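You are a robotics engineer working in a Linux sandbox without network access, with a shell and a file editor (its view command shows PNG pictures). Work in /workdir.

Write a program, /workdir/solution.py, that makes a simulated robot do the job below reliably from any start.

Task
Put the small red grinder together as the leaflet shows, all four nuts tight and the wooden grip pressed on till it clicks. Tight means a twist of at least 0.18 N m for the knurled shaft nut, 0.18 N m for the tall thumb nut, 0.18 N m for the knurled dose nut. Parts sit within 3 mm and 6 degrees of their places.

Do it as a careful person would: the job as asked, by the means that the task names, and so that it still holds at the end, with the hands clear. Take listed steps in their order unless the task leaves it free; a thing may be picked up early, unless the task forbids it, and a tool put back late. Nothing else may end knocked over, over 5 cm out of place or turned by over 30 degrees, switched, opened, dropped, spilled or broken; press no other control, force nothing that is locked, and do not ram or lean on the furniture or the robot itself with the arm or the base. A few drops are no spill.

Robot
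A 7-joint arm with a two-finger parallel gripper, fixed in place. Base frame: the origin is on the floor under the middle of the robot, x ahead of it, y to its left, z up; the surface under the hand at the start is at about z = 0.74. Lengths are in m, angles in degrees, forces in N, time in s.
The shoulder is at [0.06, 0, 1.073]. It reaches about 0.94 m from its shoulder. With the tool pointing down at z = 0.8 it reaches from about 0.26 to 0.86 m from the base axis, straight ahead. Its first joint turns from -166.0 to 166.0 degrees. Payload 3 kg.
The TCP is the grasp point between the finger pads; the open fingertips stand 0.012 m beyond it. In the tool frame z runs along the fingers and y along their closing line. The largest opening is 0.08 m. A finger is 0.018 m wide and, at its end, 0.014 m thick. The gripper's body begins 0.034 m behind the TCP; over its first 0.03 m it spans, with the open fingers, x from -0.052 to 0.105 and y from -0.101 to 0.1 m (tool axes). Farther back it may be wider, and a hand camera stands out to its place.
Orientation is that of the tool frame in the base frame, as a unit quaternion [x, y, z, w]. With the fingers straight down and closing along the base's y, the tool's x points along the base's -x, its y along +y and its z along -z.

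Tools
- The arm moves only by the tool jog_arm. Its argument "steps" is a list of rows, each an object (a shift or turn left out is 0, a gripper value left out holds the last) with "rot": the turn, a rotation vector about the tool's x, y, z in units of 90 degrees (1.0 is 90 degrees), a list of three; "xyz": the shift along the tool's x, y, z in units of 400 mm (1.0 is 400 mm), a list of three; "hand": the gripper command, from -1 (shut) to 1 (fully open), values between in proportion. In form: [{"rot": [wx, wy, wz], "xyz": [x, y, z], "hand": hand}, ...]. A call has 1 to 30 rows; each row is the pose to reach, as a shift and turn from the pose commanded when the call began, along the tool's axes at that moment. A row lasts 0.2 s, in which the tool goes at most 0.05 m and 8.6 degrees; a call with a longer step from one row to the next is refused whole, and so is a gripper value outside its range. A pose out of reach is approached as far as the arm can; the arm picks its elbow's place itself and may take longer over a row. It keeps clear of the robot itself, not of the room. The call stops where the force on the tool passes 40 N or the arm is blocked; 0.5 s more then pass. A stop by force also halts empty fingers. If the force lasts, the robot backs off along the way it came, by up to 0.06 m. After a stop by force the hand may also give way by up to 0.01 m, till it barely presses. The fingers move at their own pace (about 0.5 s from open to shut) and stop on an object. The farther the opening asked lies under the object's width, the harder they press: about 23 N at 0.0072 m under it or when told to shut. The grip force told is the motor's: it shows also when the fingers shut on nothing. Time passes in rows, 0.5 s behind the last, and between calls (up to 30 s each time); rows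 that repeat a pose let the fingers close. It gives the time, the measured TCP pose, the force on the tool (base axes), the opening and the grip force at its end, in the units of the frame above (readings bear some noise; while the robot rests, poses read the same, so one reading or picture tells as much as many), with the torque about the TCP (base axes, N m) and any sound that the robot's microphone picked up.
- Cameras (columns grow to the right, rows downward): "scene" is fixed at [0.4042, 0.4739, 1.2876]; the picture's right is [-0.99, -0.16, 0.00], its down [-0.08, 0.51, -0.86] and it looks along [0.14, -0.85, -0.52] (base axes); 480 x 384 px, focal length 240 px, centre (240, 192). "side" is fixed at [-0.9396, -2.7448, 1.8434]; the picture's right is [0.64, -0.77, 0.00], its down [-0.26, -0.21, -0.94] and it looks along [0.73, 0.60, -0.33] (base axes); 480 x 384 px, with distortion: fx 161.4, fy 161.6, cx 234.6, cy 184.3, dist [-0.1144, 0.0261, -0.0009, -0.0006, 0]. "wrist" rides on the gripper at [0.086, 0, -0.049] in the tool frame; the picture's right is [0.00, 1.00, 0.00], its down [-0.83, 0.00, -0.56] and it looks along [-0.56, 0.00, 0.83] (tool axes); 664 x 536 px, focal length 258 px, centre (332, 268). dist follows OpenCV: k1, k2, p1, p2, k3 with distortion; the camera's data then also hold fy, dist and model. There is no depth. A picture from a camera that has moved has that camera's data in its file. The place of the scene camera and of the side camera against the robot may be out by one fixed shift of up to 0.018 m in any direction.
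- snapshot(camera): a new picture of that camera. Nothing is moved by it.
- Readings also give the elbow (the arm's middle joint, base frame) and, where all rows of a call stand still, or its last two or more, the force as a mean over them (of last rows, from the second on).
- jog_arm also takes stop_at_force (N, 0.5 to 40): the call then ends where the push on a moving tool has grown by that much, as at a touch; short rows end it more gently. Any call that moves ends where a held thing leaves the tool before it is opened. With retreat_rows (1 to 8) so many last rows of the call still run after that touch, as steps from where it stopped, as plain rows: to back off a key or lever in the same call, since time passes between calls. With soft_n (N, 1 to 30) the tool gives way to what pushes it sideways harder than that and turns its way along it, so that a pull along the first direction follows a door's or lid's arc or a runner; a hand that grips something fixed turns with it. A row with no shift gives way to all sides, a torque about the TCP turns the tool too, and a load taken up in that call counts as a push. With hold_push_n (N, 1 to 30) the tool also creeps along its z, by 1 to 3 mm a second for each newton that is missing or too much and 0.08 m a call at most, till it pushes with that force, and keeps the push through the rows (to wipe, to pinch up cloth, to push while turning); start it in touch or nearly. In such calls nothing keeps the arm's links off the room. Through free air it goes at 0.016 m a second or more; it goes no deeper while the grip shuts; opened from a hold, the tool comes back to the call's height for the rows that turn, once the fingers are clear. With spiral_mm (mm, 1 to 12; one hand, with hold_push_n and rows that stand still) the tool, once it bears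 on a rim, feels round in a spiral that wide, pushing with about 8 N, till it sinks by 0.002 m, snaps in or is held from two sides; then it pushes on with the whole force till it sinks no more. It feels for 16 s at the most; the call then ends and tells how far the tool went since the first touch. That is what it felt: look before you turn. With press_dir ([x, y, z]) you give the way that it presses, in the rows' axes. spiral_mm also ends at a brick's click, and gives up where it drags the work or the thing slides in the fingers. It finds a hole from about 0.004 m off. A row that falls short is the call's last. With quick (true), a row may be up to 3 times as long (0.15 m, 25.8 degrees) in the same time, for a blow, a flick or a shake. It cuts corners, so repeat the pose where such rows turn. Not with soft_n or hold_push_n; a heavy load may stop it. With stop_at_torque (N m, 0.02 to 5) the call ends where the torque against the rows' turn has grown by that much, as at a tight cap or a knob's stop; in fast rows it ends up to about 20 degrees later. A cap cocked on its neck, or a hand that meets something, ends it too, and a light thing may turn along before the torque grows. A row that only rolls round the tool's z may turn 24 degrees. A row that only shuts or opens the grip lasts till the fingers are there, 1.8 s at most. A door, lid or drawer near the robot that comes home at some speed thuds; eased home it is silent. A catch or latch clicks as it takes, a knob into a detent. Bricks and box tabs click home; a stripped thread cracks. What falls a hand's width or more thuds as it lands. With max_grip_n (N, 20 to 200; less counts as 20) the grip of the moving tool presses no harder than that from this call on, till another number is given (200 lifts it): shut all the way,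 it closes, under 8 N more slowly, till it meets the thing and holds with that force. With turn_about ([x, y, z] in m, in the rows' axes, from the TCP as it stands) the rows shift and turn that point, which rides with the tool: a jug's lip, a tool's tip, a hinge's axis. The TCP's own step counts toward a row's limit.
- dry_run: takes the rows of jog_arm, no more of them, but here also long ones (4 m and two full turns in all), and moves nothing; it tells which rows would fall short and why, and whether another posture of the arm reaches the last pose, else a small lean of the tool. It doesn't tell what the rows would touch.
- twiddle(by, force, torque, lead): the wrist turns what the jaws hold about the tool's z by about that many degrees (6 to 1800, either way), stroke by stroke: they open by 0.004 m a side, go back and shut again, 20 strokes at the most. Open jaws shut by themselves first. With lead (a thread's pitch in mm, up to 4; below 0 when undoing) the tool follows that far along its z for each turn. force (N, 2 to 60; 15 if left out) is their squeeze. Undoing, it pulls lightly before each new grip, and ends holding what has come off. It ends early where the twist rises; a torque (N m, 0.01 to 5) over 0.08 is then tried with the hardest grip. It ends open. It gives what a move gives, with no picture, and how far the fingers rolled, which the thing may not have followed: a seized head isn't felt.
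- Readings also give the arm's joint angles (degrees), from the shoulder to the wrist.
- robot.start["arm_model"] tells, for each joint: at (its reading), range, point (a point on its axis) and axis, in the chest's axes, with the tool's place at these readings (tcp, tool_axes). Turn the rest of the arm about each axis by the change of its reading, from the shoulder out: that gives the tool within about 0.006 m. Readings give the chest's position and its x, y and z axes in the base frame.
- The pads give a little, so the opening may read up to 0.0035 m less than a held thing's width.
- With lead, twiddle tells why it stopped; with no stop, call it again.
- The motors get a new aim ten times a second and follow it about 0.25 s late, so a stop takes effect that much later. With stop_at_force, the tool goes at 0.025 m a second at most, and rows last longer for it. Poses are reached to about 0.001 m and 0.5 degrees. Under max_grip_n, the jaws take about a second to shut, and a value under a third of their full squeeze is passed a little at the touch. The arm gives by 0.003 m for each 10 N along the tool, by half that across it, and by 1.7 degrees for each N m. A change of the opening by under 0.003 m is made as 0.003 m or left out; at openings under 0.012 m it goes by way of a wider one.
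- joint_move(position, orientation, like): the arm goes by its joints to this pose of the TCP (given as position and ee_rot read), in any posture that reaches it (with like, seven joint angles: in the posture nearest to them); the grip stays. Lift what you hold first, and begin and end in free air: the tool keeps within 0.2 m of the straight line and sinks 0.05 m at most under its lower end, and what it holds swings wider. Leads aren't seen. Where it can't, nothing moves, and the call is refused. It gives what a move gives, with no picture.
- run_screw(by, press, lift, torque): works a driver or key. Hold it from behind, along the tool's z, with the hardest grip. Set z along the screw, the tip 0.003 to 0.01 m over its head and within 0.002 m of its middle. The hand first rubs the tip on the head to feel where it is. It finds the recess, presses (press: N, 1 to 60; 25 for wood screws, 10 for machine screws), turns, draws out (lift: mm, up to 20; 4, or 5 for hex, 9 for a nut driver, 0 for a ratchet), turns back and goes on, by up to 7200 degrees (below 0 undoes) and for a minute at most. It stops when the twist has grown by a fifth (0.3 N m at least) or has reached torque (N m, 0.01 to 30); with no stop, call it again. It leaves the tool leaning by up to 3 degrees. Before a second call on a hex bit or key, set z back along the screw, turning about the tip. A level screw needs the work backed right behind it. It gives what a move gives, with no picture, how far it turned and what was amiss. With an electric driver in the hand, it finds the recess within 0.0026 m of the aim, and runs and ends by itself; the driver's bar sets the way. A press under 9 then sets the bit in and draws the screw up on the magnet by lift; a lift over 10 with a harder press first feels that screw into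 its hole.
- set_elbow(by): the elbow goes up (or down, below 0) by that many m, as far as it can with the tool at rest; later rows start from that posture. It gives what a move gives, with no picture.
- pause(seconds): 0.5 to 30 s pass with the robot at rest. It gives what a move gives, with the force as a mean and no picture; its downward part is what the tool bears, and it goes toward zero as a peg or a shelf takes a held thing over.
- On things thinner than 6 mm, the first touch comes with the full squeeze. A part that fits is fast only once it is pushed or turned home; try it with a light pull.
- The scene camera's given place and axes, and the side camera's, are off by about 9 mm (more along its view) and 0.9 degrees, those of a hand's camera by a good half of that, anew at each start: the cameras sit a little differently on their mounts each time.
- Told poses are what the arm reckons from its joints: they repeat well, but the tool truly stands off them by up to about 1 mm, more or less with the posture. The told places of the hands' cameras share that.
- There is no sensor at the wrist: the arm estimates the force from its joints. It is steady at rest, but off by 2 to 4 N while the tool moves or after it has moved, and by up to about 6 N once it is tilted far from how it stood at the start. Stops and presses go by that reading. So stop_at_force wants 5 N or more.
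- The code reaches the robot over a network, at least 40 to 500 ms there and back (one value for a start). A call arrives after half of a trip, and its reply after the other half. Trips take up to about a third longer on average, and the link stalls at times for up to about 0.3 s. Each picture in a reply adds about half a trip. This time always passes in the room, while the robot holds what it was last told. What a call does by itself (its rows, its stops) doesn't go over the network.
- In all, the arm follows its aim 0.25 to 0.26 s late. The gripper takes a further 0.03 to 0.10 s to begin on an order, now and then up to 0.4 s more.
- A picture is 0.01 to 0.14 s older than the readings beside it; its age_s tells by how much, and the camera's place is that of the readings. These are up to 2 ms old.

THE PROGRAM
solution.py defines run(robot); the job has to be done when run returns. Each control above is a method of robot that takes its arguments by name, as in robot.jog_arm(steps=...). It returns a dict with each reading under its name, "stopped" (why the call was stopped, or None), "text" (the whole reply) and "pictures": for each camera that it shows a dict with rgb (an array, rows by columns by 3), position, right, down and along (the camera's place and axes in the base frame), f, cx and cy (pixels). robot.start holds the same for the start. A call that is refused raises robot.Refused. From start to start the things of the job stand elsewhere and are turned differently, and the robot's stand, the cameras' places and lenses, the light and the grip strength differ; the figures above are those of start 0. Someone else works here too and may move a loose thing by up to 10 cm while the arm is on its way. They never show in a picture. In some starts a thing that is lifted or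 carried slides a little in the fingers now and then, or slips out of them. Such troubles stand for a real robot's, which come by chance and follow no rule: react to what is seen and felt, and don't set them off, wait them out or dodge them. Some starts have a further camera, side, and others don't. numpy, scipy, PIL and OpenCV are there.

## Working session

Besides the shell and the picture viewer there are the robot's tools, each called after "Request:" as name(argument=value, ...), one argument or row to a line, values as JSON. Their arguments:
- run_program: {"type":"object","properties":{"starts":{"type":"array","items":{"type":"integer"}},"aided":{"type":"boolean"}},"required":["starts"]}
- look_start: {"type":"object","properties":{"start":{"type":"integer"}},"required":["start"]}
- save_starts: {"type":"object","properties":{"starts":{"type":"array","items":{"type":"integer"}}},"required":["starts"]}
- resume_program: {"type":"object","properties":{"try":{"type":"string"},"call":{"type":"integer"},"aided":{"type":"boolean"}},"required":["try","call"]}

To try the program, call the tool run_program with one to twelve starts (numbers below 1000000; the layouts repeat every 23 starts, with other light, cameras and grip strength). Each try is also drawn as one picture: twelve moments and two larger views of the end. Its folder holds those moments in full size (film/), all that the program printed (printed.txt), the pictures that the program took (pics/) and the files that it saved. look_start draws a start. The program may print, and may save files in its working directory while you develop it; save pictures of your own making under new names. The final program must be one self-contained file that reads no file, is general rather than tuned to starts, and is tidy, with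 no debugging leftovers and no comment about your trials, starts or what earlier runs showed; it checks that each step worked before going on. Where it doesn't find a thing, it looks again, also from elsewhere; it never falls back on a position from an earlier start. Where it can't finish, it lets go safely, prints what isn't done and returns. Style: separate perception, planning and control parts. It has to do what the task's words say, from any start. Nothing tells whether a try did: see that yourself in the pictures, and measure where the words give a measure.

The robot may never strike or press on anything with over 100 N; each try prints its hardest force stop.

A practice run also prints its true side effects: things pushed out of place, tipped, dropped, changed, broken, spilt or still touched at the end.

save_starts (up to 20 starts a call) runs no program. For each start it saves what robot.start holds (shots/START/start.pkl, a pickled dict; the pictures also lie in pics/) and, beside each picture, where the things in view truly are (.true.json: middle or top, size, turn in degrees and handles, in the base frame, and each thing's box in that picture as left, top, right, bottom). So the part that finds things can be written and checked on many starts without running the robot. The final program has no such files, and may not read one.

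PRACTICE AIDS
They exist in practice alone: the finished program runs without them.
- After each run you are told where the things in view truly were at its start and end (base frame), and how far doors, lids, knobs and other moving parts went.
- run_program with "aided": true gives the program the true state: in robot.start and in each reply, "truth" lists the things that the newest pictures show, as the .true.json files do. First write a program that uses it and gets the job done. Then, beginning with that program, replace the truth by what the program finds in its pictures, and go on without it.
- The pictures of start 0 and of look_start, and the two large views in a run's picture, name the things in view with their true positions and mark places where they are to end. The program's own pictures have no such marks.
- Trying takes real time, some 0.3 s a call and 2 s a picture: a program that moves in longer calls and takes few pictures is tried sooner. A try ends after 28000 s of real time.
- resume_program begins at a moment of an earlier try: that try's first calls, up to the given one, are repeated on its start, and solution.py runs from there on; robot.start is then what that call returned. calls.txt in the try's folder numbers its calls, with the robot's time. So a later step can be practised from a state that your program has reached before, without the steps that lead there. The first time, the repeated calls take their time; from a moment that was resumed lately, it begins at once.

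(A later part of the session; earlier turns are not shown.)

```bash
cd /workdir && cat src/c_view.py src/d_find.py
```

```text
# ======================================================================================
# Perception
# ======================================================================================

class Mount:
    """Where the wrist camera sits: as told against the tool, and how far the truth is from that."""

    def __init__(self):
        self.samples = []
        self.told = np.eye(4)
        self.error = np.eye(4)

    def note(self, tool, camera):
        self.samples.append(inverse(tool) @ camera)
        stack = np.array(self.samples)
        self.told = frame(np.median(stack[:, :3, 3], axis=0), Rotation.from_matrix(stack[:, :3, :3]).mean().as_matrix())

    @property
    def true(self):
        return self.told @ self.error


class View:
    """One picture of the wrist camera."""

    def __init__(self, picture, tool, opening, mount):
        self.focal = float(picture["f"])
        self.centre = np.array([picture["cx"], picture["cy"]]) - 0.5
        self.lens = np.array([[self.focal, 0, self.centre[0]], [0, self.focal, self.centre[1]], Z])
        self.rgb = np.ascontiguousarray(picture["rgb"], np.uint8)
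        if picture.get("dist") is not None:
            lens = self.lens @ np.diag([1, picture.get("fy", self.focal) / self.focal, 1])
            self.rgb = cv2.undistort(self.rgb, lens, np.array(picture["dist"], float), None, self.lens)
        left, _, right = np.linalg.svd(np.c_[picture["right"], picture["down"], picture["along"]])
        self.told = frame(picture["position"], left @ right)
        self.opening = opening
        self.mount = mount
        self.tints = {}
        self.masks = {}
        mount.note(tool, self.told)

    @property
    def camera(self):
        return self.told @ self.mount.error

    @property
    def tool(self):
        return self.told @ inverse(self.mount.told)

    def tones(self):
        """The picture on a scale on which grain is about even from dark to light."""
        return cv2.GaussianBlur(np.sqrt(self.rgb.astype(np.float32) + 8), (0, 0), 0.6)

    def grain(self):
        return grain_field(self.tones)

    def from_tool(self):
        """The same picture with the tool's frame for the world."""
        view = copy.copy(self)
        view.told, view.masks = self.mount.told, {}
        return view

    def pixels(self, in_camera):
        return self.focal * in_camera[..., :2] / np.maximum(in_camera[..., 2:], 1e-3) + self.centre

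    def project(self, points):
        return self.pixels(apply(inverse(self.camera), points))

    def paint(self, canvas, shape, pose):
        """Fills the shape's silhouette on the canvas."""
        for solid in shape.solids:
            points = apply(inverse(self.camera) @ pose, solid.hull())
            if points[:, 2].max() > 0.01:
                hull = cv2.convexHull(np.clip(self.pixels(points[points[:, 2] > 0.01]), -4000, 4000).astype(np.float32))
                cv2.fillConvexPoly(canvas, np.round(hull * 8).astype(np.int32), 1, shift=3)
        return canvas

    def clear(self):
        """The pixels that the hand does not cover."""
        in_sight = Shape(HAND.solids[0], *finger_blocks(self.opening, self.opening))
        hand = self.paint(np.zeros(self.rgb.shape[:2], np.uint8), in_sight, self.tool)
        reach = 5 if self.mount.error[:3, 3].any() else 51
        clear = 1 - cv2.dilate(hand, np.ones((reach, reach), np.uint8))
        clear[:3], clear[-3:], clear[:, :3], clear[:, -3:] = 0, 0, 0, 0
        return clear

    def shows(self, pixels):
        return sample(self.clear, pixels, cv2.INTER_NEAREST) > 0

    def uncovered(self, screens):
        """The pixels that neither the hand nor the given (shape, pose) pairs cover."""
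        free = self.clear.copy()
        for shape, pose in screens:
            key = shape, pose.tobytes()
            if key not in self.masks:
                self.masks[key] = np.packbits(self.paint(np.zeros_like(free), shape, pose), axis=1)
            free &= ~np.unpackbits(self.masks[key], axis=1, count=free.shape[1])
        return free

    def tint(self, name, body):
        """How well each pixel has the named colour (0 to 255), judged against that of the table's top."""
        if name not in self.tints:
            logs = np.log(cv2.GaussianBlur(self.rgb.astype(np.float32), (0, 0), 0.7) + 8)
            mix = np.float32([[0, 1, 0], [1, -1, 0], [0, -1, 1]])
            cells = np.mgrid[TOP_LOW[0] + 0.1:TOP_HIGH[0]:0.01, TOP_LOW[1]:TOP_HIGH[1]:0.01, 0:1].reshape(3, -1).T
            pixels = self.project(apply(body, cells))
            pixels = pixels[sample(self.uncovered([(BODY.shape, body)]), pixels, cv2.INTER_NEAREST) > 0]
            table = np.median((sample(logs, pixels) if len(pixels) else logs[0]) @ mix.T, axis=0)
            middle, width = np.float32(TINTS[name])
            off = cv2.transform(logs, np.c_[mix, -table - middle] / width[:, None])
            off = cv2.transform(off * off, np.ones((1, 3)))
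            self.tints[name] = (255 / (1 + off * off * off)).astype(np.uint8)
        return self.tints[name]


def sample(image, pixels, interpolation=cv2.INTER_LINEAR):
    """The image at the given pixel places; 0 outside it."""
    pixels = np.clip(pixels, -9999, 9999).astype(np.float32)
    if pixels.size == 0:
        return np.zeros(pixels.shape[:-1] + image.shape[2:], image.dtype)
    grid = pixels if pixels.ndim == 3 else pixels.reshape(1, -1, 2)
    return cv2.remap(image, grid, None, interpolation).reshape(pixels.shape[:-1] + image.shape[2:])


def screened(points, eye, screens):
    """Which points the (shape, pose) pairs hide from the eye."""
    hidden = np.zeros(len(points), bool)
    for shape, pose in screens:
        local = inverse(pose)
        hidden |= shape.hides(apply(local, points), apply(local, eye))
    return hidden


def visible_outline(view, shape, pose, screens=(), spacing=3.0):
    """The shape's visible edge points in the camera's frame, with their pixels and picture normals."""
    placed = inverse(view.camera) @ pose
    distance = np.linalg.norm(apply(placed, shape.middle))
    points, ways = shape.outline(inverse(placed)[:3, 3], spacing * distance / view.focal)
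    in_camera = apply(placed, points)
    pixels = view.pixels(in_camera)
    ways = view.pixels(apply(placed, points + ways * 1e-4)) - pixels
    keep = view.shows(pixels) & (in_camera[:, 2] > 0.02)
    keep[keep] = ~screened(apply(pose, points[keep]), view.camera[:3, 3], screens)
    return in_camera[keep], pixels[keep], unit(np.c_[-ways[:, 1], ways[:, 0]])[keep]


def edge_offsets(view, pixels, normals, reach):
    """How far along the normals the picture's edges lie from the pixels, and how much to trust each."""
    ticks = np.arange(-reach - 1, reach + 1.01, 0.25)
    across = pixels[:, None] + ticks[:, None] * normals[:, None]
    along = np.c_[-normals[:, 1], normals[:, 0]][:, None]
    profile = sum(sample(view.tones, across + side * along, cv2.INTER_CUBIC) for side in (-1, 0, 1)) / 3
    slope = np.linalg.norm(profile[:, 4:] - profile[:, :-4], axis=2)
    ticks = ticks[3:-3]
    before, here, after = slope[:, :-2], slope[:, 1:-1], slope[:, 2:]
    merit = np.where((here >= before) & (here > after), np.minimum(here, 3), 0) * np.exp(-(ticks / reach) ** 2)
    best = np.arange(len(pixels)), merit.argmax(axis=1)
    bend = before[best] - 2 * here[best] + after[best] - 1e-9
    offsets = ticks[best[1]] + 0.25 * np.clip(0.5 * (before[best] - after[best]) / bend, -1, 1)
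    return offsets, np.clip((here[best] - 0.2) / 0.6, 0, 1) * (merit[best] > 0)


def fit(shape, pose, views, spread, reaches=(4, 2.5, 1.5), screens=(), axes=(np.eye(3),) * 2, mount_spread=None):
    """Moves the pose till the shape's edges lie on those of the views.

    spread is the doubt about the three shifts and three turns along the two sets of axes; 0 holds one fast.
    With mount_spread the camera's mount is fitted as well.
    """
    spread = np.r_[spread, np.zeros(6) if mount_spread is None else mount_spread]
    moved = np.zeros(12)
    for reach in reaches:
        slopes, offsets, trust = [], [], []
        for view in views:
            points, pixels, normals = visible_outline(view, shape, pose, screens)
            if not len(points):
                continue
            pull = view.focal / points[:, 2:] * np.c_[normals, -(normals * points[:, :2]).sum(axis=1) / points[:, 2]]
            world_pull = pull @ view.camera[:3, :3].T
            lever = apply(view.camera, points) - pose[:3, 3]
            slopes.append(np.c_[world_pull @ axes[0], np.cross(lever, world_pull) @ axes[1], -pull, -np.cross(points, pull)])
            offset, weight = edge_offsets(view, pixels, normals, reach)
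            offsets.append(offset)
            trust.append(weight)
        if not slopes:
            break
        slopes, offsets, trust = np.vstack(slopes) * spread, np.concatenate(offsets), np.concatenate(trust)
        step = np.zeros(12)
        for width in (0.8, 0.6, 0.45, 0.3, 0.25, 0.25):
            weighted = slopes.T * trust / (1 + ((offsets - slopes @ step) / (width * reach)) ** 2)
            step = np.linalg.solve(weighted @ slopes + np.eye(12), weighted @ offsets - moved)
        moved += step
        step *= spread
        pose = nudged(pose, np.r_[axes[0] @ step[:3], axes[1] @ step[3:6]])
        if mount_spread is not None:
            views[0].mount.error = views[0].mount.error @ frame(step[6:9], turn(step[9:]))
    return pose


def grain_field(tones):
    """Edge directions as doubled-angle vectors whose length saturates with contrast."""
    dx, dy = cv2.Sobel(tones, cv2.CV_32F, 1, 0, scale=0.125), cv2.Sobel(tones, cv2.CV_32F, 0, 1, scale=0.125)
    add = np.ones((1, 3), np.float32)
    xx, yy, xy = cv2.transform(dx * dx, add), cv2.transform(dy * dy, add), cv2.transform(dx * dy, add)
    return np.dstack([xx - yy, 2 * xy]) / (xx + yy + 0.3 ** 2)[..., None]


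def doubled(normals):
    return np.stack([normals[..., 0] ** 2 - normals[..., 1] ** 2, 2 * normals[..., 0] * normals[..., 1]], axis=-1)


class Chart:
    """A level grid of cells, onto which pictures are laid flat."""

    def __init__(self, pose, low, high, cell):
        self.pose = pose @ frame((low[0], low[1], 0))
        self.cell = cell
        self.size = tuple(int((top - bottom) / cell) + 1 for bottom, top in zip(low, high))

    def place(self, column, row):
        return apply(self.pose, np.stack([column, row, 0 * row], axis=-1) * self.cell)

    def window(self, middle, reach):
        """The part of the chart about a point, and the slices of its cells."""
        middle = apply(inverse(self.pose), middle)[:2]
        low = np.clip((middle - reach) // self.cell, 0, np.array(self.size) - 8).astype(int)
        high = np.clip((middle + reach) // self.cell, low + 8, self.size).astype(int)
        return (Chart(self.pose, low * self.cell, (high - 0.5) * self.cell, self.cell),
                (slice(low[1], high[1]), slice(low[0], high[0])))

    def lay(self, view, image, height):
        """The image as it would lie on the plane at that height over the chart."""
        placed = inverse(view.camera) @ shifted(self.pose, height * Z)
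        plane = np.c_[placed[:3, :2] * self.cell, placed[:3, 3]]
        flat = cv2.warpPerspective(image, view.lens @ plane, self.size, flags=cv2.INTER_LINEAR | cv2.WARP_INVERSE_MAP)
        flat[plane[2, 0] * np.arange(self.size[0]) + plane[2, 1] * np.arange(self.size[1])[:, None] < -plane[2, 2]] = 0
        return flat

    def ring_score(self, view, radius, height):
        """For each cell, how much of a circle of that radius and height shows around it."""
        grain = grain_field(self.lay(view, view.tones, height)) * self.lay(view, view.clear, height)[..., None]
        reach = int(radius / self.cell) + 3
        rows, columns = np.mgrid[-reach:reach + 1, -reach:reach + 1]
        band = np.exp(-(np.hypot(rows, columns) - radius / self.cell) ** 2)
        kernel = band / band.sum() * np.exp(2j * np.arctan2(rows, columns))
        return sum(cv2.filter2D(layer, -1, np.float32(weights), borderType=cv2.BORDER_CONSTANT)
                   for layer, weights in zip(cv2.split(grain), (kernel.real, kernel.imag)))

    def peaks(self, score, count, apart):
        """The places of the best scores that lie so far apart and come near the very best."""
        score, least = score.copy(), 0.35 * score.max()
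        for _ in range(count):
            _, best, _, (column, row) = cv2.minMaxLoc(score)
            if best <= least:
                return
            cv2.circle(score, (column, row), int(apart / self.cell), -9, -1)
            yield self.place(column, row)


def support(shape, pose, view, screens=(), spacing=3.0):
    """How well the picture bears out each visible edge point of the shape, from -1 to 1."""
    _, pixels, normals = visible_outline(view, shape, pose, screens, spacing)
    return (sample(view.grain, pixels) * doubled(normals)).sum(axis=1)


def find_body(view):
    """The grinder's pose, if the view shows its round top and the doser beside it."""
    chart = Chart(frame(TABLE * Z), (-0.4, -0.9), (0.9, 0.9), 2 * MM)
    best, found = 0.4, None
    for place in chart.peaks(chart.ring_score(view, 66.8 * MM, 145 * MM), 4, 20 * MM):
        guesses = np.array([frame(place, turn(Z * yaw * DEG)) for yaw in range(0, 360, 3)])
        scores = sweep(BODY.shape, guesses, [view], 6 * MM)
        pose = fit(BODY.shape, guesses[scores.argmax()], [view], np.r_[6 * MM, 6 * MM, 5 * MM, 0, 0, 3 * DEG],
                   (5, 4, 3, 2, 1.5))
        edges = support(BODY.shape, pose, view)
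        if edges.sum() / (len(edges) + 60) > best:
            best, found = edges.sum() / (len(edges) + 60), pose
    return found


def find_easels(body, views):
    """The two easels behind the grinder: the leaflet's faces it, the other is seen from behind."""
    found = []
    for place, yaw in (((-200, 340, 0), 0), ((-420, -120, 0), 180)):
        pose = body @ frame(np.array(place) * MM, turn(Z * yaw * DEG))
        for shift, count, swing in ((9 * MM, 8, 2 * DEG), (3 * MM, 4, 0.5 * DEG)):
            guesses = neighbours(pose, shift, count, np.arange(-6, 7) * swing)
            pose = guesses[sweep(EASEL.shape, guesses, views, shift, [(BODY.shape, body)]).argmax()]
        found.append(Thing(EASEL, pose))
    return found


def neighbours(pose, step, count, yaws):
    """The pose shifted over a level grid and turned about the upright through its origin."""
    ticks = np.arange(-count, count + 1) * step
    poses = np.array([frame(pose[:3, 3], turn(Z * yaw) @ pose[:3, :3]) for yaw in yaws]).repeat(len(ticks) ** 2, axis=0)
    poses[:, :2, 3] += np.tile(list(itertools.product(ticks, ticks)), (len(yaws), 1))
    return poses


def sweep(shape, poses, views, blur, screens=(), eye=10 * Z):
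    """How well the views bear out the shape's outline, as it shows from the eye, at each of many like poses."""
    middle = poses[len(poses) // 2]
    points, ways = shape.outline(apply(inverse(middle), eye), max(shape.span / 8, 2.5 * MM))
    points, ways = np.float32(np.c_[points, np.ones(len(points))].T), np.float32(ways.T)
    scores = np.zeros(len(poses))
    for view in views:
        onto = np.float32(view.lens @ (inverse(view.camera) @ poses)[:, :3])
        u, v, depth = (onto @ points).transpose(1, 0, 2)
        du, dv, deeper = (onto[..., :3] @ ways).transpose(1, 0, 2)
        u, v = u / np.maximum(depth, 1e-3), v / np.maximum(depth, 1e-3)
        du, dv = du - u * deeper, dv - v * deeper
        distance = np.linalg.norm(apply(middle, shape.middle) - view.camera[:3, 3])
        grain = cv2.GaussianBlur(view.grain * view.uncovered(screens)[..., None], (0, 0),
                                 0.5 * blur * view.focal / distance)
        grain = sample(grain, np.dstack([u, v]))
        match = (grain[..., 0] * (dv * dv - du * du) - grain[..., 1] * 2 * du * dv) / (du * du + dv * dv + 1e-9)
        scores += (match * (depth > 0)).mean(axis=1)
    return scores


class Search:
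    """Looks for things on a part of the table in a set of views."""

    def __init__(self, body, views, low=TOP_LOW, high=TOP_HIGH):
        self.body = body
        self.views = views
        self.chart = Chart(body, low, high, 1.6 * MM)

    def promise(self, kind, rest, known):
        """For each cell, how much it looks like the place of such a thing at that rest."""
        masks = [(thing.shape, thing.pose) for thing in known
                 if thing.kind.tint == kind.tint or thing.shape.high[2] > 40 * MM]
        height = apply(rest, kind.shape.middle)[2]
        first, second = np.zeros((2,) + self.chart.size[::-1], np.float32)
        for view in self.views:
            chart, cells = self.chart.window(view.camera[:3, 3] + 0.2 * view.camera[:3, 2], 0.27)
            tint = chart.lay(view, view.tint(kind.tint, self.body) * view.uncovered(masks), height) / np.float32(255)
            score = blurred(tint, 0.45 * kind.shape.span / chart.cell)
            rings = [chart.ring_score(view, radius, z) for radius, z in top_circles(kind, rest) if score.max() > 0.1]
            if rings:
                score *= 0.15 + np.mean(rings, axis=0)
            second[cells] = np.maximum(second[cells], np.minimum(first[cells], score))
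            first[cells] = np.maximum(first[cells], score)
        return first + second

    def best_views(self, shape, pose, screens):
        """The views that show the most of the shape, and from the nearest."""
        points = apply(pose, shape.skin(shape.span / 2))
        merits = []
        for view in self.views:
            seen = view.shows(view.project(points))
            seen[seen] = ~screened(points[seen], view.camera[:3, 3], screens)
            merits.append(seen.mean() ** 3 / np.linalg.norm(view.camera[:3, 3] - points.mean(axis=0)) ** 2)
        return [self.views[index] for index in np.argsort(merits)[::-1][:3] if merits[index] > 0.3 * max(merits) > 0]

    def examine(self, kind, rest, place, known):
        """Fits the thing about a place; gives its score and pose."""
        shape = kind.shape
        screens = [(thing.shape, thing.pose) for thing in known if thing.shape.high[2] > 25 * MM]
        views = self.best_views(shape, frame(place) @ rest, screens)
        if not views:
            return 0.0, None
        lying = abs(rest[2, 2]) < 0.7
        folds = 1 if lying else kind.folds
        step = max(shape.span / 14, 1.5 * MM) * (1.4 if lying else 1)
        yaws = np.arange(0, 360 / folds, 10 if lying else 6) * DEG if folds else [0]
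        beneath = [thing.shape.solids[0].bounds()[1][2] for thing in known if thing.shape.high[2] < 25 * MM
                   and thing.shape.distance(apply(inverse(thing.pose), place + MM * Z)) < 6 * MM]
        guesses = np.vstack([neighbours(frame(place + lift * Z), step, 4, yaws) @ rest
                             for lift in [0] + [share * max(beneath) for share in (0.5, 1) if beneath]])
        pose = guesses[sweep(shape, guesses, views, step).argmax()]
        pose = settle(kind, pose, views, screens, step, (3, 2.5, 2, 1.5))
        if any(overlap(shape, pose, thing) > 0.4 for thing in known):
            return 0.0, None
        return likeness(kind, pose, views, self.body, screens), pose

    def find(self, kind, known, tilts):
        """The score and pose of the best match of that kind apart from the known things."""
        best = 0.0, None
        for tilt in tilts:
            rest = kind.resting(tilt)
            for place in self.chart.peaks(self.promise(kind, rest, known), 4, 0.7 * kind.shape.span):
                match = self.examine(kind, rest, place, known)
                best = max(best, match, key=lambda entry: entry[0])
                if match[0] > 0.7:
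                    break
        return best


def settle(kind, pose, views, screens, doubt, reaches):
    """Fits a thing that rests on the table; one that rolls may lie at any slope."""
    lying = abs(pose[2, 2]) < 0.7
    spread = np.r_[doubt, doubt, (3 if kind.rolls else 0.7) * MM, (6 if lying else 0.7) * DEG,
                   (0 if lying else 0.7) * DEG, (5 if lying or kind.folds else 0) * DEG]
    return fit(kind.shape, pose, views, spread, reaches, screens, [turn(Z * (heading(pose[:3, 2]) + np.pi / 2))] * 2)


def blurred(image, width):
    shrink = max(1, int(width / 4))
    small = cv2.resize(image, None, fx=1 / shrink, fy=1 / shrink, interpolation=cv2.INTER_AREA)
    return cv2.resize(cv2.GaussianBlur(small, (0, 0), width / shrink, borderType=cv2.BORDER_CONSTANT), image.shape[::-1])


def top_circles(kind, rest):
    """The radii and heights of the level circles that show from above at that rest."""
    if abs(rest[2, 2]) < 0.9:
        return []
    end = int(rest[2, 2] > 0)
    circles = [(radii[end], solid.z[end]) for solid in kind.shape.solids
               if isinstance(solid, Round) and not solid.at.any() and "bt"[end] in solid.rims
               for radii in (solid.radius, solid.bore) if radii[end] > 0]
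    return [(radius, apply(rest, z * Z)[2]) for radius, z in circles]


def overlap(shape, pose, thing):
    """The share of the shape's surface that lies within the thing or on its surface."""
    if np.linalg.norm(apply(pose, shape.middle) - thing.middle) > shape.span + thing.shape.span:
        return 0.0
    return np.mean(thing.shape.distance(apply(inverse(thing.pose) @ pose, shape.skin(shape.span / 5))) < 0.7 * MM)


def likeness(kind, pose, views, body, screens=()):
    """How well edges, colour and texture in the views bear out such a thing at that pose; about 1 at best."""
    edges, inside, outside, texture = [], [], [], []
    for view in views:
        edges.append(support(kind.shape, pose, view, screens))
        tint = view.tint(kind.tint, body) / np.float32(255)
        silhouette = view.paint(np.zeros_like(view.clear), kind.shape, pose)
        free = view.uncovered(screens) > 0
        inside.append(tint[(silhouette > 0) & free])
        outside.append(tint[(cv2.dilate(silhouette, np.ones((7, 7))) > silhouette) & free])
        lines = np.zeros_like(silhouette)
        lines[tuple(np.round(visible_outline(view, kind.shape, pose, (), 1.0)[1]).astype(int).T[::-1])] = 1
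        texture.append(np.linalg.norm(view.grain[(silhouette > cv2.dilate(lines, np.ones((3, 3)))) & free], axis=1))
    edge, inside, outside, texture = (np.concatenate(values).sum() / (len(np.concatenate(values)) + 5)
                                      for values in (edges, inside, outside, texture))
    score = edge * (1 + 0.5 * (inside - outside)) * min(1.0, inside / 0.45)
    return score * np.interp(texture, *kind.texture)
```

```bash
cd /workdir && cat src/d_know.py src/e_chain.py src/g_arm.py
```

```text
class Group:
    """Things that are fitted to the pictures as one, given in the frame of the first."""

    def __init__(self, things):
        self.members = [(thing.shape, inverse(things[0].pose) @ thing.pose) for thing in things]
        self.middle = apply(inverse(things[0].pose), things[-1].middle)

    def outline(self, eye, step):
        found = []
        for member in self.members:
            shape, pose = member
            points, ways = shape.outline(apply(inverse(pose), eye), step)
            points = apply(pose, points)
            seen = ~screened(points, eye, [other for other in self.members if other is not member])
            found.append((points[seen], ways[seen] @ pose[:3, :3].T))
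        return tuple(map(np.vstack, zip(*found)))


def mean_support(shape, pose, views, screens=()):
    edges = np.concatenate([support(shape, pose, view, screens) for view in views])
    return edges.sum() / (len(edges) + 10)


class Imprint:
    """A shape's outline as one picture shows it, which is followed more surely than that of the drawing."""

    def __init__(self, shape, pose, view):
        self.middle, self.span = shape.middle, shape.span
        points, pixels, normals = visible_outline(view, shape, pose, spacing=2)
        shifts = edge_offsets(view, pixels, normals, 2.5)[0][:, None] * normals
        shown = (sample(view.grain, pixels + shifts) * doubled(normals)).sum(axis=1) > 0.4
        points[:, :2] += shifts * points[:, 2:] / view.focal
        back = inverse(pose) @ view.camera
        self.edges = apply(back, points[shown]), (normals[shown, ::-1] * [1, -1]) @ back[:3, :2].T

    def outline(self, eye, step):
        return self.edges


class Load(Thing):
    """A thing in the fingers, with its pose in the tool's frame. It is first seen just as it has been gripped."""

    def __init__(self, kind, pose, view):
        super().__init__(kind, pose)
        view = view.from_tool()
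        ray = unit((self.middle - view.camera[:3, 3]) * [1, 0, 1])
        self.move(fit(self.shape, pose, [view], np.r_[0.15 * MM, 0.4 * MM, MM, [0.2 * DEG] * 3], (4, 3, 2.5, 2),
                      axes=(np.array([ray, Y, np.cross(ray, Y)]).T, np.eye(3))))
        self.imprint = Imprint(self.shape, self.pose, view)
        self.opening = view.opening

    def track(self, view):
        """Follows it if it has slid along the pads or swung between them; gives how well it shows."""
        views, pad = [view.from_tool()], frame(PAD_MIDDLE * Z)
        ticks = np.arange(-7, 8) * 1.5 * MM
        slid = np.array([pad @ frame((x, 0, z), turn(Y * swing * DEG)) @ inverse(pad) @ self.pose
                         for swing in range(-30, 31, 3) for x in ticks for z in ticks])
        scores = sweep(self.imprint, slid, views, 1.2 * MM) - np.linalg.norm(slid - self.pose, axis=(1, 2)) / 10
        spread = np.r_[1.5 * MM, 0.3 * MM, 1.5 * MM, 0.5 * DEG, 1.5 * DEG, 0.5 * DEG]
        best = mean_support(self.imprint, self.pose, views) + 0.1, self.pose
        for guess in (self.pose, slid[scores.argmax()]):
            pose = fit(self.imprint, guess, views, spread, (4, 3, 2.5, 2, 1.5))
            best = max(best, (mean_support(self.imprint, pose, views), pose), key=lambda entry: entry[0])
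        self.move(best[1])
        return best[0]


class Bench:
    """What is known of the things on the table."""

    def __init__(self, body):
        self.body = Thing(BODY, body)
        self.things = [self.body]
        self.surveyed = False
        self.fitted = []
        self.missing = list(INVENTORY)
        self.decoys = []

    def loose(self, kind):
        return [thing for thing in self.things if thing.loose and thing.kind is kind]

    def screens(self, thing=None):
        return [(other.shape, other.pose) for other in self.things if other is not thing and other.high[2] > TABLE + 25 * MM]

    def calibrate(self, views):
        """Finds how the camera sits on the hand, and with that the grinder's pose, from views all round it."""
        pose = frame(np.r_[self.body.pose[:2, 3], TABLE], self.body.pose[:3, :3])
        self.body.move(fit(BODY.shape, pose, views, np.r_[8 * MM, 8 * MM, 0, 0, 0, 2 * DEG], (10, 8, 6, 4, 3, 2, 1.5, 1.2),
                           mount_spread=np.r_[[5 * MM] * 3, [0.5 * DEG] * 3]))
        return mean_support(BODY.shape, self.body.pose, views)

    def search(self, views, least, about=None):
        """Looks for the missing things, all over the table or about a point."""
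        low, high = TOP_LOW, TOP_HIGH
        if about is not None:
            middle = apply(inverse(self.body.pose), about)[:2]
            low, high = np.clip([middle - 0.2, middle + 0.2], TOP_LOW, TOP_HIGH)
        search = Search(self.body.pose, views, low, high)
        for kind in sorted(self.missing, key=INVENTORY.index):
            known = self.things + [decoy for decoy in self.decoys if decoy.kind is kind and least < 0.5]
            score, pose = search.find(kind, known, (0, 85, 180)[:1 + kind.rolls + (kind.rolls > kind.reversible)])
            if score >= least:
                self.missing.remove(kind)
                self.things.append(Thing(kind, pose, loose=bool(kind.holds)))

    def lose(self, thing):
        self.things.remove(thing)
        self.missing.append(thing.kind)
        self.decoys.append(thing)

    def confirm(self, thing, views):
        """Measures a loose thing anew; tells whether it is there, or None if the views do not show its place."""
        screens, points = self.screens(thing), thing.points()
        views = [view for view in views if np.mean(view.shows(view.project(points))
                                                   & ~screened(points, view.camera[:3, 3], screens)) > 0.6]
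        if not views:
            return None
        pose = settle(thing.kind, thing.pose, views, screens, 2 * MM, (5, 4, 3, 2, 1.5))
        if likeness(thing.kind, pose, views, self.body.pose, screens) < 0.3:
            return False
        thing.move(pose)
        return True

    def review(self, views, about):
        """Checks the loose things near a point and follows those that have moved; tells whether none has."""
        near = [thing for thing in self.things if thing.loose and np.linalg.norm(thing.middle - about) < 0.16 + thing.shape.span]
        gone = [thing for thing in near if self.confirm(thing, views) is False]
        for thing in gone:
            self.lose(thing)
        if gone:
            self.search(views, 0.5, about)
        return not gone

    def sighted_body(self, views, screens):
        """The grinder's pose as these views show it, which takes up the arm's small errors in this posture."""
        return fit(Group([self.body] + self.fitted), self.body.pose, views, np.r_[[MM] * 3, [0.15 * DEG] * 3],
                   (4, 3, 2, 1.5), screens)

    def inspect(self, part, views, rise):
        """Measures a part that should be on the grinder, or up to so far above; tells whether it shows there."""
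        kind = part.kind
        seen = self.sighted_body(views, [(part.shape, part.pose)]) @ inverse(self.body.pose)
        screens = [(thing.shape, seen @ thing.pose) for thing in [self.body] + self.fitted
                   if thing.kind not in SEE_THROUGH and thing is not part]
        spread = np.r_[1.5 * MM, 1.5 * MM, 1.5 * MM, 2 * DEG, 2 * DEG, 4 * DEG * bool(kind.folds)]
        found = []
        for lift in np.arange(0, rise + 5 * MM, 5 * MM):
            pose = fit(part.shape, shifted(seen @ part.pose, lift * Z), views, spread, (6, 5, 4, 3, 2, 1.5), screens)
            found.append((mean_support(part.shape, pose, views, screens), pose))
            if found[-1][0] > 0.5:
                break
        score, pose = max(found, key=lambda entry: entry[0])
        part.move(inverse(seen) @ pose)
        return score > 0.33


# ======================================================================================
# Planning
# ======================================================================================

class Chain:
    """The arm's kinematics, for many postures at once."""

    def __init__(self, start):
        model = start["arm_model"]
        chest = frame(start["chest position"], np.array(start["chest axes"], float).T)
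        self.rest = np.radians(model["at"])
        self.low, self.high = np.radians(model["range"]).T
        self.middle = (self.low + self.high) / 2
        self.points = apply(chest, model["point"])
        self.axes = unit(np.array(model["axis"]) @ chest[:3, :3].T)
        self.tool = chest @ frame(model["tcp"], Rotation.from_matrix(np.array(model["tool_axes"]).T).as_matrix())
        self.shoulder = self.points[1]
        self.cross = np.array([np.cross(np.eye(3), axis) for axis in self.axes])

    def forward(self, joints):
        """The tool's poses, and the joints' points and axes."""
        rotation, shift = np.tile(np.eye(3), (len(joints), 1, 1)), np.zeros((len(joints), 3))
        points, axes = [], []
        for angle, point, axis, cross in zip((joints - self.rest).T, self.points, self.axes, self.cross):
            points.append(rotation @ point + shift)
            axes.append(rotation @ axis)
            angle = angle[:, None, None]
            rotation = rotation @ (np.eye(3) + np.sin(angle) * cross + (1 - np.cos(angle)) * (cross @ cross))
            shift = points[-1] - rotation @ point
        poses = np.tile(np.eye(4), (len(joints), 1, 1))
        poses[:, :3, :3], poses[:, :3, 3] = rotation, shift
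        return poses @ self.tool, np.stack(points, axis=1), np.stack(axes, axis=1)

    def seeds(self, poses):
        """Elbow-up postures that face the poses and have about their roll."""
        wrists = poses[:, :3, 3] - 0.2 * poses[:, :3, 2] - self.shoulder
        joints = np.tile(np.radians([0.0, 25, 0, 100, 0, 70, 0]), (len(poses), 1))
        joints[:, 0] = np.arctan2(wrists[:, 1], wrists[:, 0])
        relative = self.forward(joints)[0][:, :3, :3].transpose(0, 2, 1) @ poses[:, :3, :3]
        roll = np.arctan2(relative[:, 1, 0] - relative[:, 0, 1], relative[:, 0, 0] + relative[:, 1, 1])
        joints[:, 6] = self.middle[6] + wrap(roll - self.middle[6])
        return joints

    def solve(self, poses, seeds=None):
        """Postures for the poses, and the slack (radians) that each leaves to a limit; below 0 if none."""
        joints = self.seeds(poses) if seeds is None else np.array(np.broadcast_to(seeds, (len(poses), 7)))
        low = self.low.copy()
        low[3] = 28 * DEG
        liked = joints.copy()
        for count in range(30):
            reached, points, axes = self.forward(joints)
            miss = np.c_[poses[:, :3, 3] - reached[:, :3, 3], 0.3 * Rotation.from_matrix(
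                poses[:, :3, :3] @ reached[:, :3, :3].transpose(0, 2, 1)).as_rotvec()]
            slope = np.concatenate([np.cross(axes, reached[:, None, :3, 3] - points), 0.3 * axes], axis=2)
            drift = (liked - joints) * np.array([0, 0, 0.3, 0, 0.1, 0, 0]) * (count < 20)
            square = slope.transpose(0, 2, 1) @ slope + np.eye(6) * (2e-3 if count < 10 else 2e-5)
            wanted = miss - np.einsum("nji,nj->ni", slope, drift)
            step = drift + (slope @ np.linalg.solve(square, wanted[..., None]))[..., 0]
            step /= np.maximum(1, np.abs(step).max(axis=1, keepdims=True) / 0.4)
            joints = np.clip(joints + step, low, self.high)
        slack = np.minimum(joints - low, self.high - joints).min(axis=1)
        return joints, np.where(np.linalg.norm(miss, axis=1) < 0.3 * MM, slack, -1.0)

    def strain(self, joints, slack):
        """The cost of postures that are near a limit."""
        cost = 1.5 * np.maximum(0, 1 - slack / (25 * DEG)) ** 2 + 0.04 * (joints[:, 6] - self.middle[6]) ** 2
        return np.where(slack > 1 * DEG, cost, np.inf)

    def links(self, joints):
        """The middles of balls, 50 mm in radius, that hold the forearm and the wrist."""
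        _, points, axes = self.forward(joints)
        elbow, wrist, flange = points[:, 3], points[:, 5], points[:, 6] - 0.1 * axes[:, 6]
        forearm = [wrist - back * MM * axes[:, 4] + side * MM * axes[:, 5] for back, side in
                   ((0, -12), (0, 35), (0, 85), (55, 60), (110, 55), (160, 25), (200, 0), (250, 0), (300, 0))]
        return np.stack(forearm + [elbow, flange, (flange + wrist) / 2], axis=1)


# ======================================================================================
# Control
# ======================================================================================

class Setback(Exception):
    """Something went otherwise than planned."""


class Arm:
    """The robot's controls in terms of poses."""

    def __init__(self, robot):
        self.robot = robot
        self.reading = robot.start
        self.aim = self.pose
        self.chain = Chain(robot.start)
        self.mount = Mount()
        self.sounds = []

    @property
    def pose(self):
        return frame(self.reading["position"], Rotation.from_quat(self.reading["ee_rot"]).as_matrix())

    @property
    def joints(self):
        return np.radians(self.reading["joint angles"])

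    @property
    def opening(self):
        return self.reading["opening"]

    def said(self, words):
        return words in self.reading["text"]

    def call(self, control, **arguments):
        try:
            self.reading = getattr(self.robot, control)(**arguments)
        except self.robot.Refused as refusal:
            raise Setback(f"{control} was refused: {refusal}") from refusal
        self.sounds += [self.reading["heard"]] if self.reading.get("heard") else []

    def reckon(self, aim):
        """Keeps track of the commanded pose, which the readings give only with some play."""
        if self.reading["stopped"] or self.said("commanded pose is now the measured"):
            self.aim = self.pose
        else:
            self.aim = between(aim, self.pose, [0.5 * (apart(aim, self.pose)[0] < 8 * MM)])[0]

    def follow(self, legs, step=35 * MM, **guards):
        """Takes the tool through the poses of each leg, resting between legs; tells whether nothing stopped it."""
        way = [self.aim]
        for leg in legs:
            poses = np.array([way[-1], *leg])
            moves = [apart(first, second) for first, second in zip(poses, poses[1:])]
            rows = np.r_[0, np.cumsum([max(shift / step, swing / (7 * DEG)) + 1e-9 for shift, swing in moves])]
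            if rows[-1] * step > 0.05 * MM:
                way += [way[-1]] * 2 * (len(way) > 1)
                for place in np.interp(np.linspace(0, rows[-1], int(rows[-1]) + 2)[1:], rows, np.arange(len(rows))):
                    index = min(int(place), len(leg) - 1)
                    way.append(between(poses[index], poses[index + 1], [place - index])[0])
        for first in range(1, len(way), 30):
            poses = np.array(way[first:first + 30])
            rows = [{"xyz": (move[:3, 3] / 0.4).tolist(), "rot": (turn_vector(move) / (90 * DEG)).tolist()}
                    for move in inverse(self.aim) @ poses]
            self.call("jog_arm", steps=rows, **guards)
            self.reckon(poses[-1])
            if self.reading["stopped"]:
                return False
        return True

    def feel(self, goal, force=6.0, step=4 * MM):
        """Moves slowly and straight toward the goal till something is in the way; tells whether it got there.

        The force is only estimated, so a touch counts once it has been felt twice.
        """
        left = apart(self.pose, goal)[0]
        while not self.follow([[goal]], step, stop_at_force=force):
            before, left = left, apart(self.pose, goal)[0]
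            if not 3 * MM < left < before - 2.5 * MM:
                break
        return apart(self.pose, goal)[0] < 2 * MM

    def search_hole(self, force):
        """Presses down and feels round in a spiral."""
        self.call("jog_arm", steps=[{}] * 3, hold_push_n=force, spiral_mm=4, press_dir=(-self.aim[2, :3]).tolist())
        self.aim = self.pose

    def twiddle(self, angle):
        """Turns a nut along its thread; tells whether it came to be tight."""
        self.call("twiddle", by=angle, force=20, torque=0.3, lead=np.sign(angle) * PITCH / MM)
        self.aim = self.pose
        return self.said("torque asked for")

    def spread(self, opening):
        self.call("jog_arm", steps=[{"hand": float(np.clip(opening / (40 * MM) - 1, -1, 1))}])

    def look(self):
        self.call("pause", seconds=0.5)
        self.reckon(self.aim)
        return View(self.robot.snapshot(camera="wrist")["pictures"]["wrist"], self.pose, self.opening, self.mount)
```

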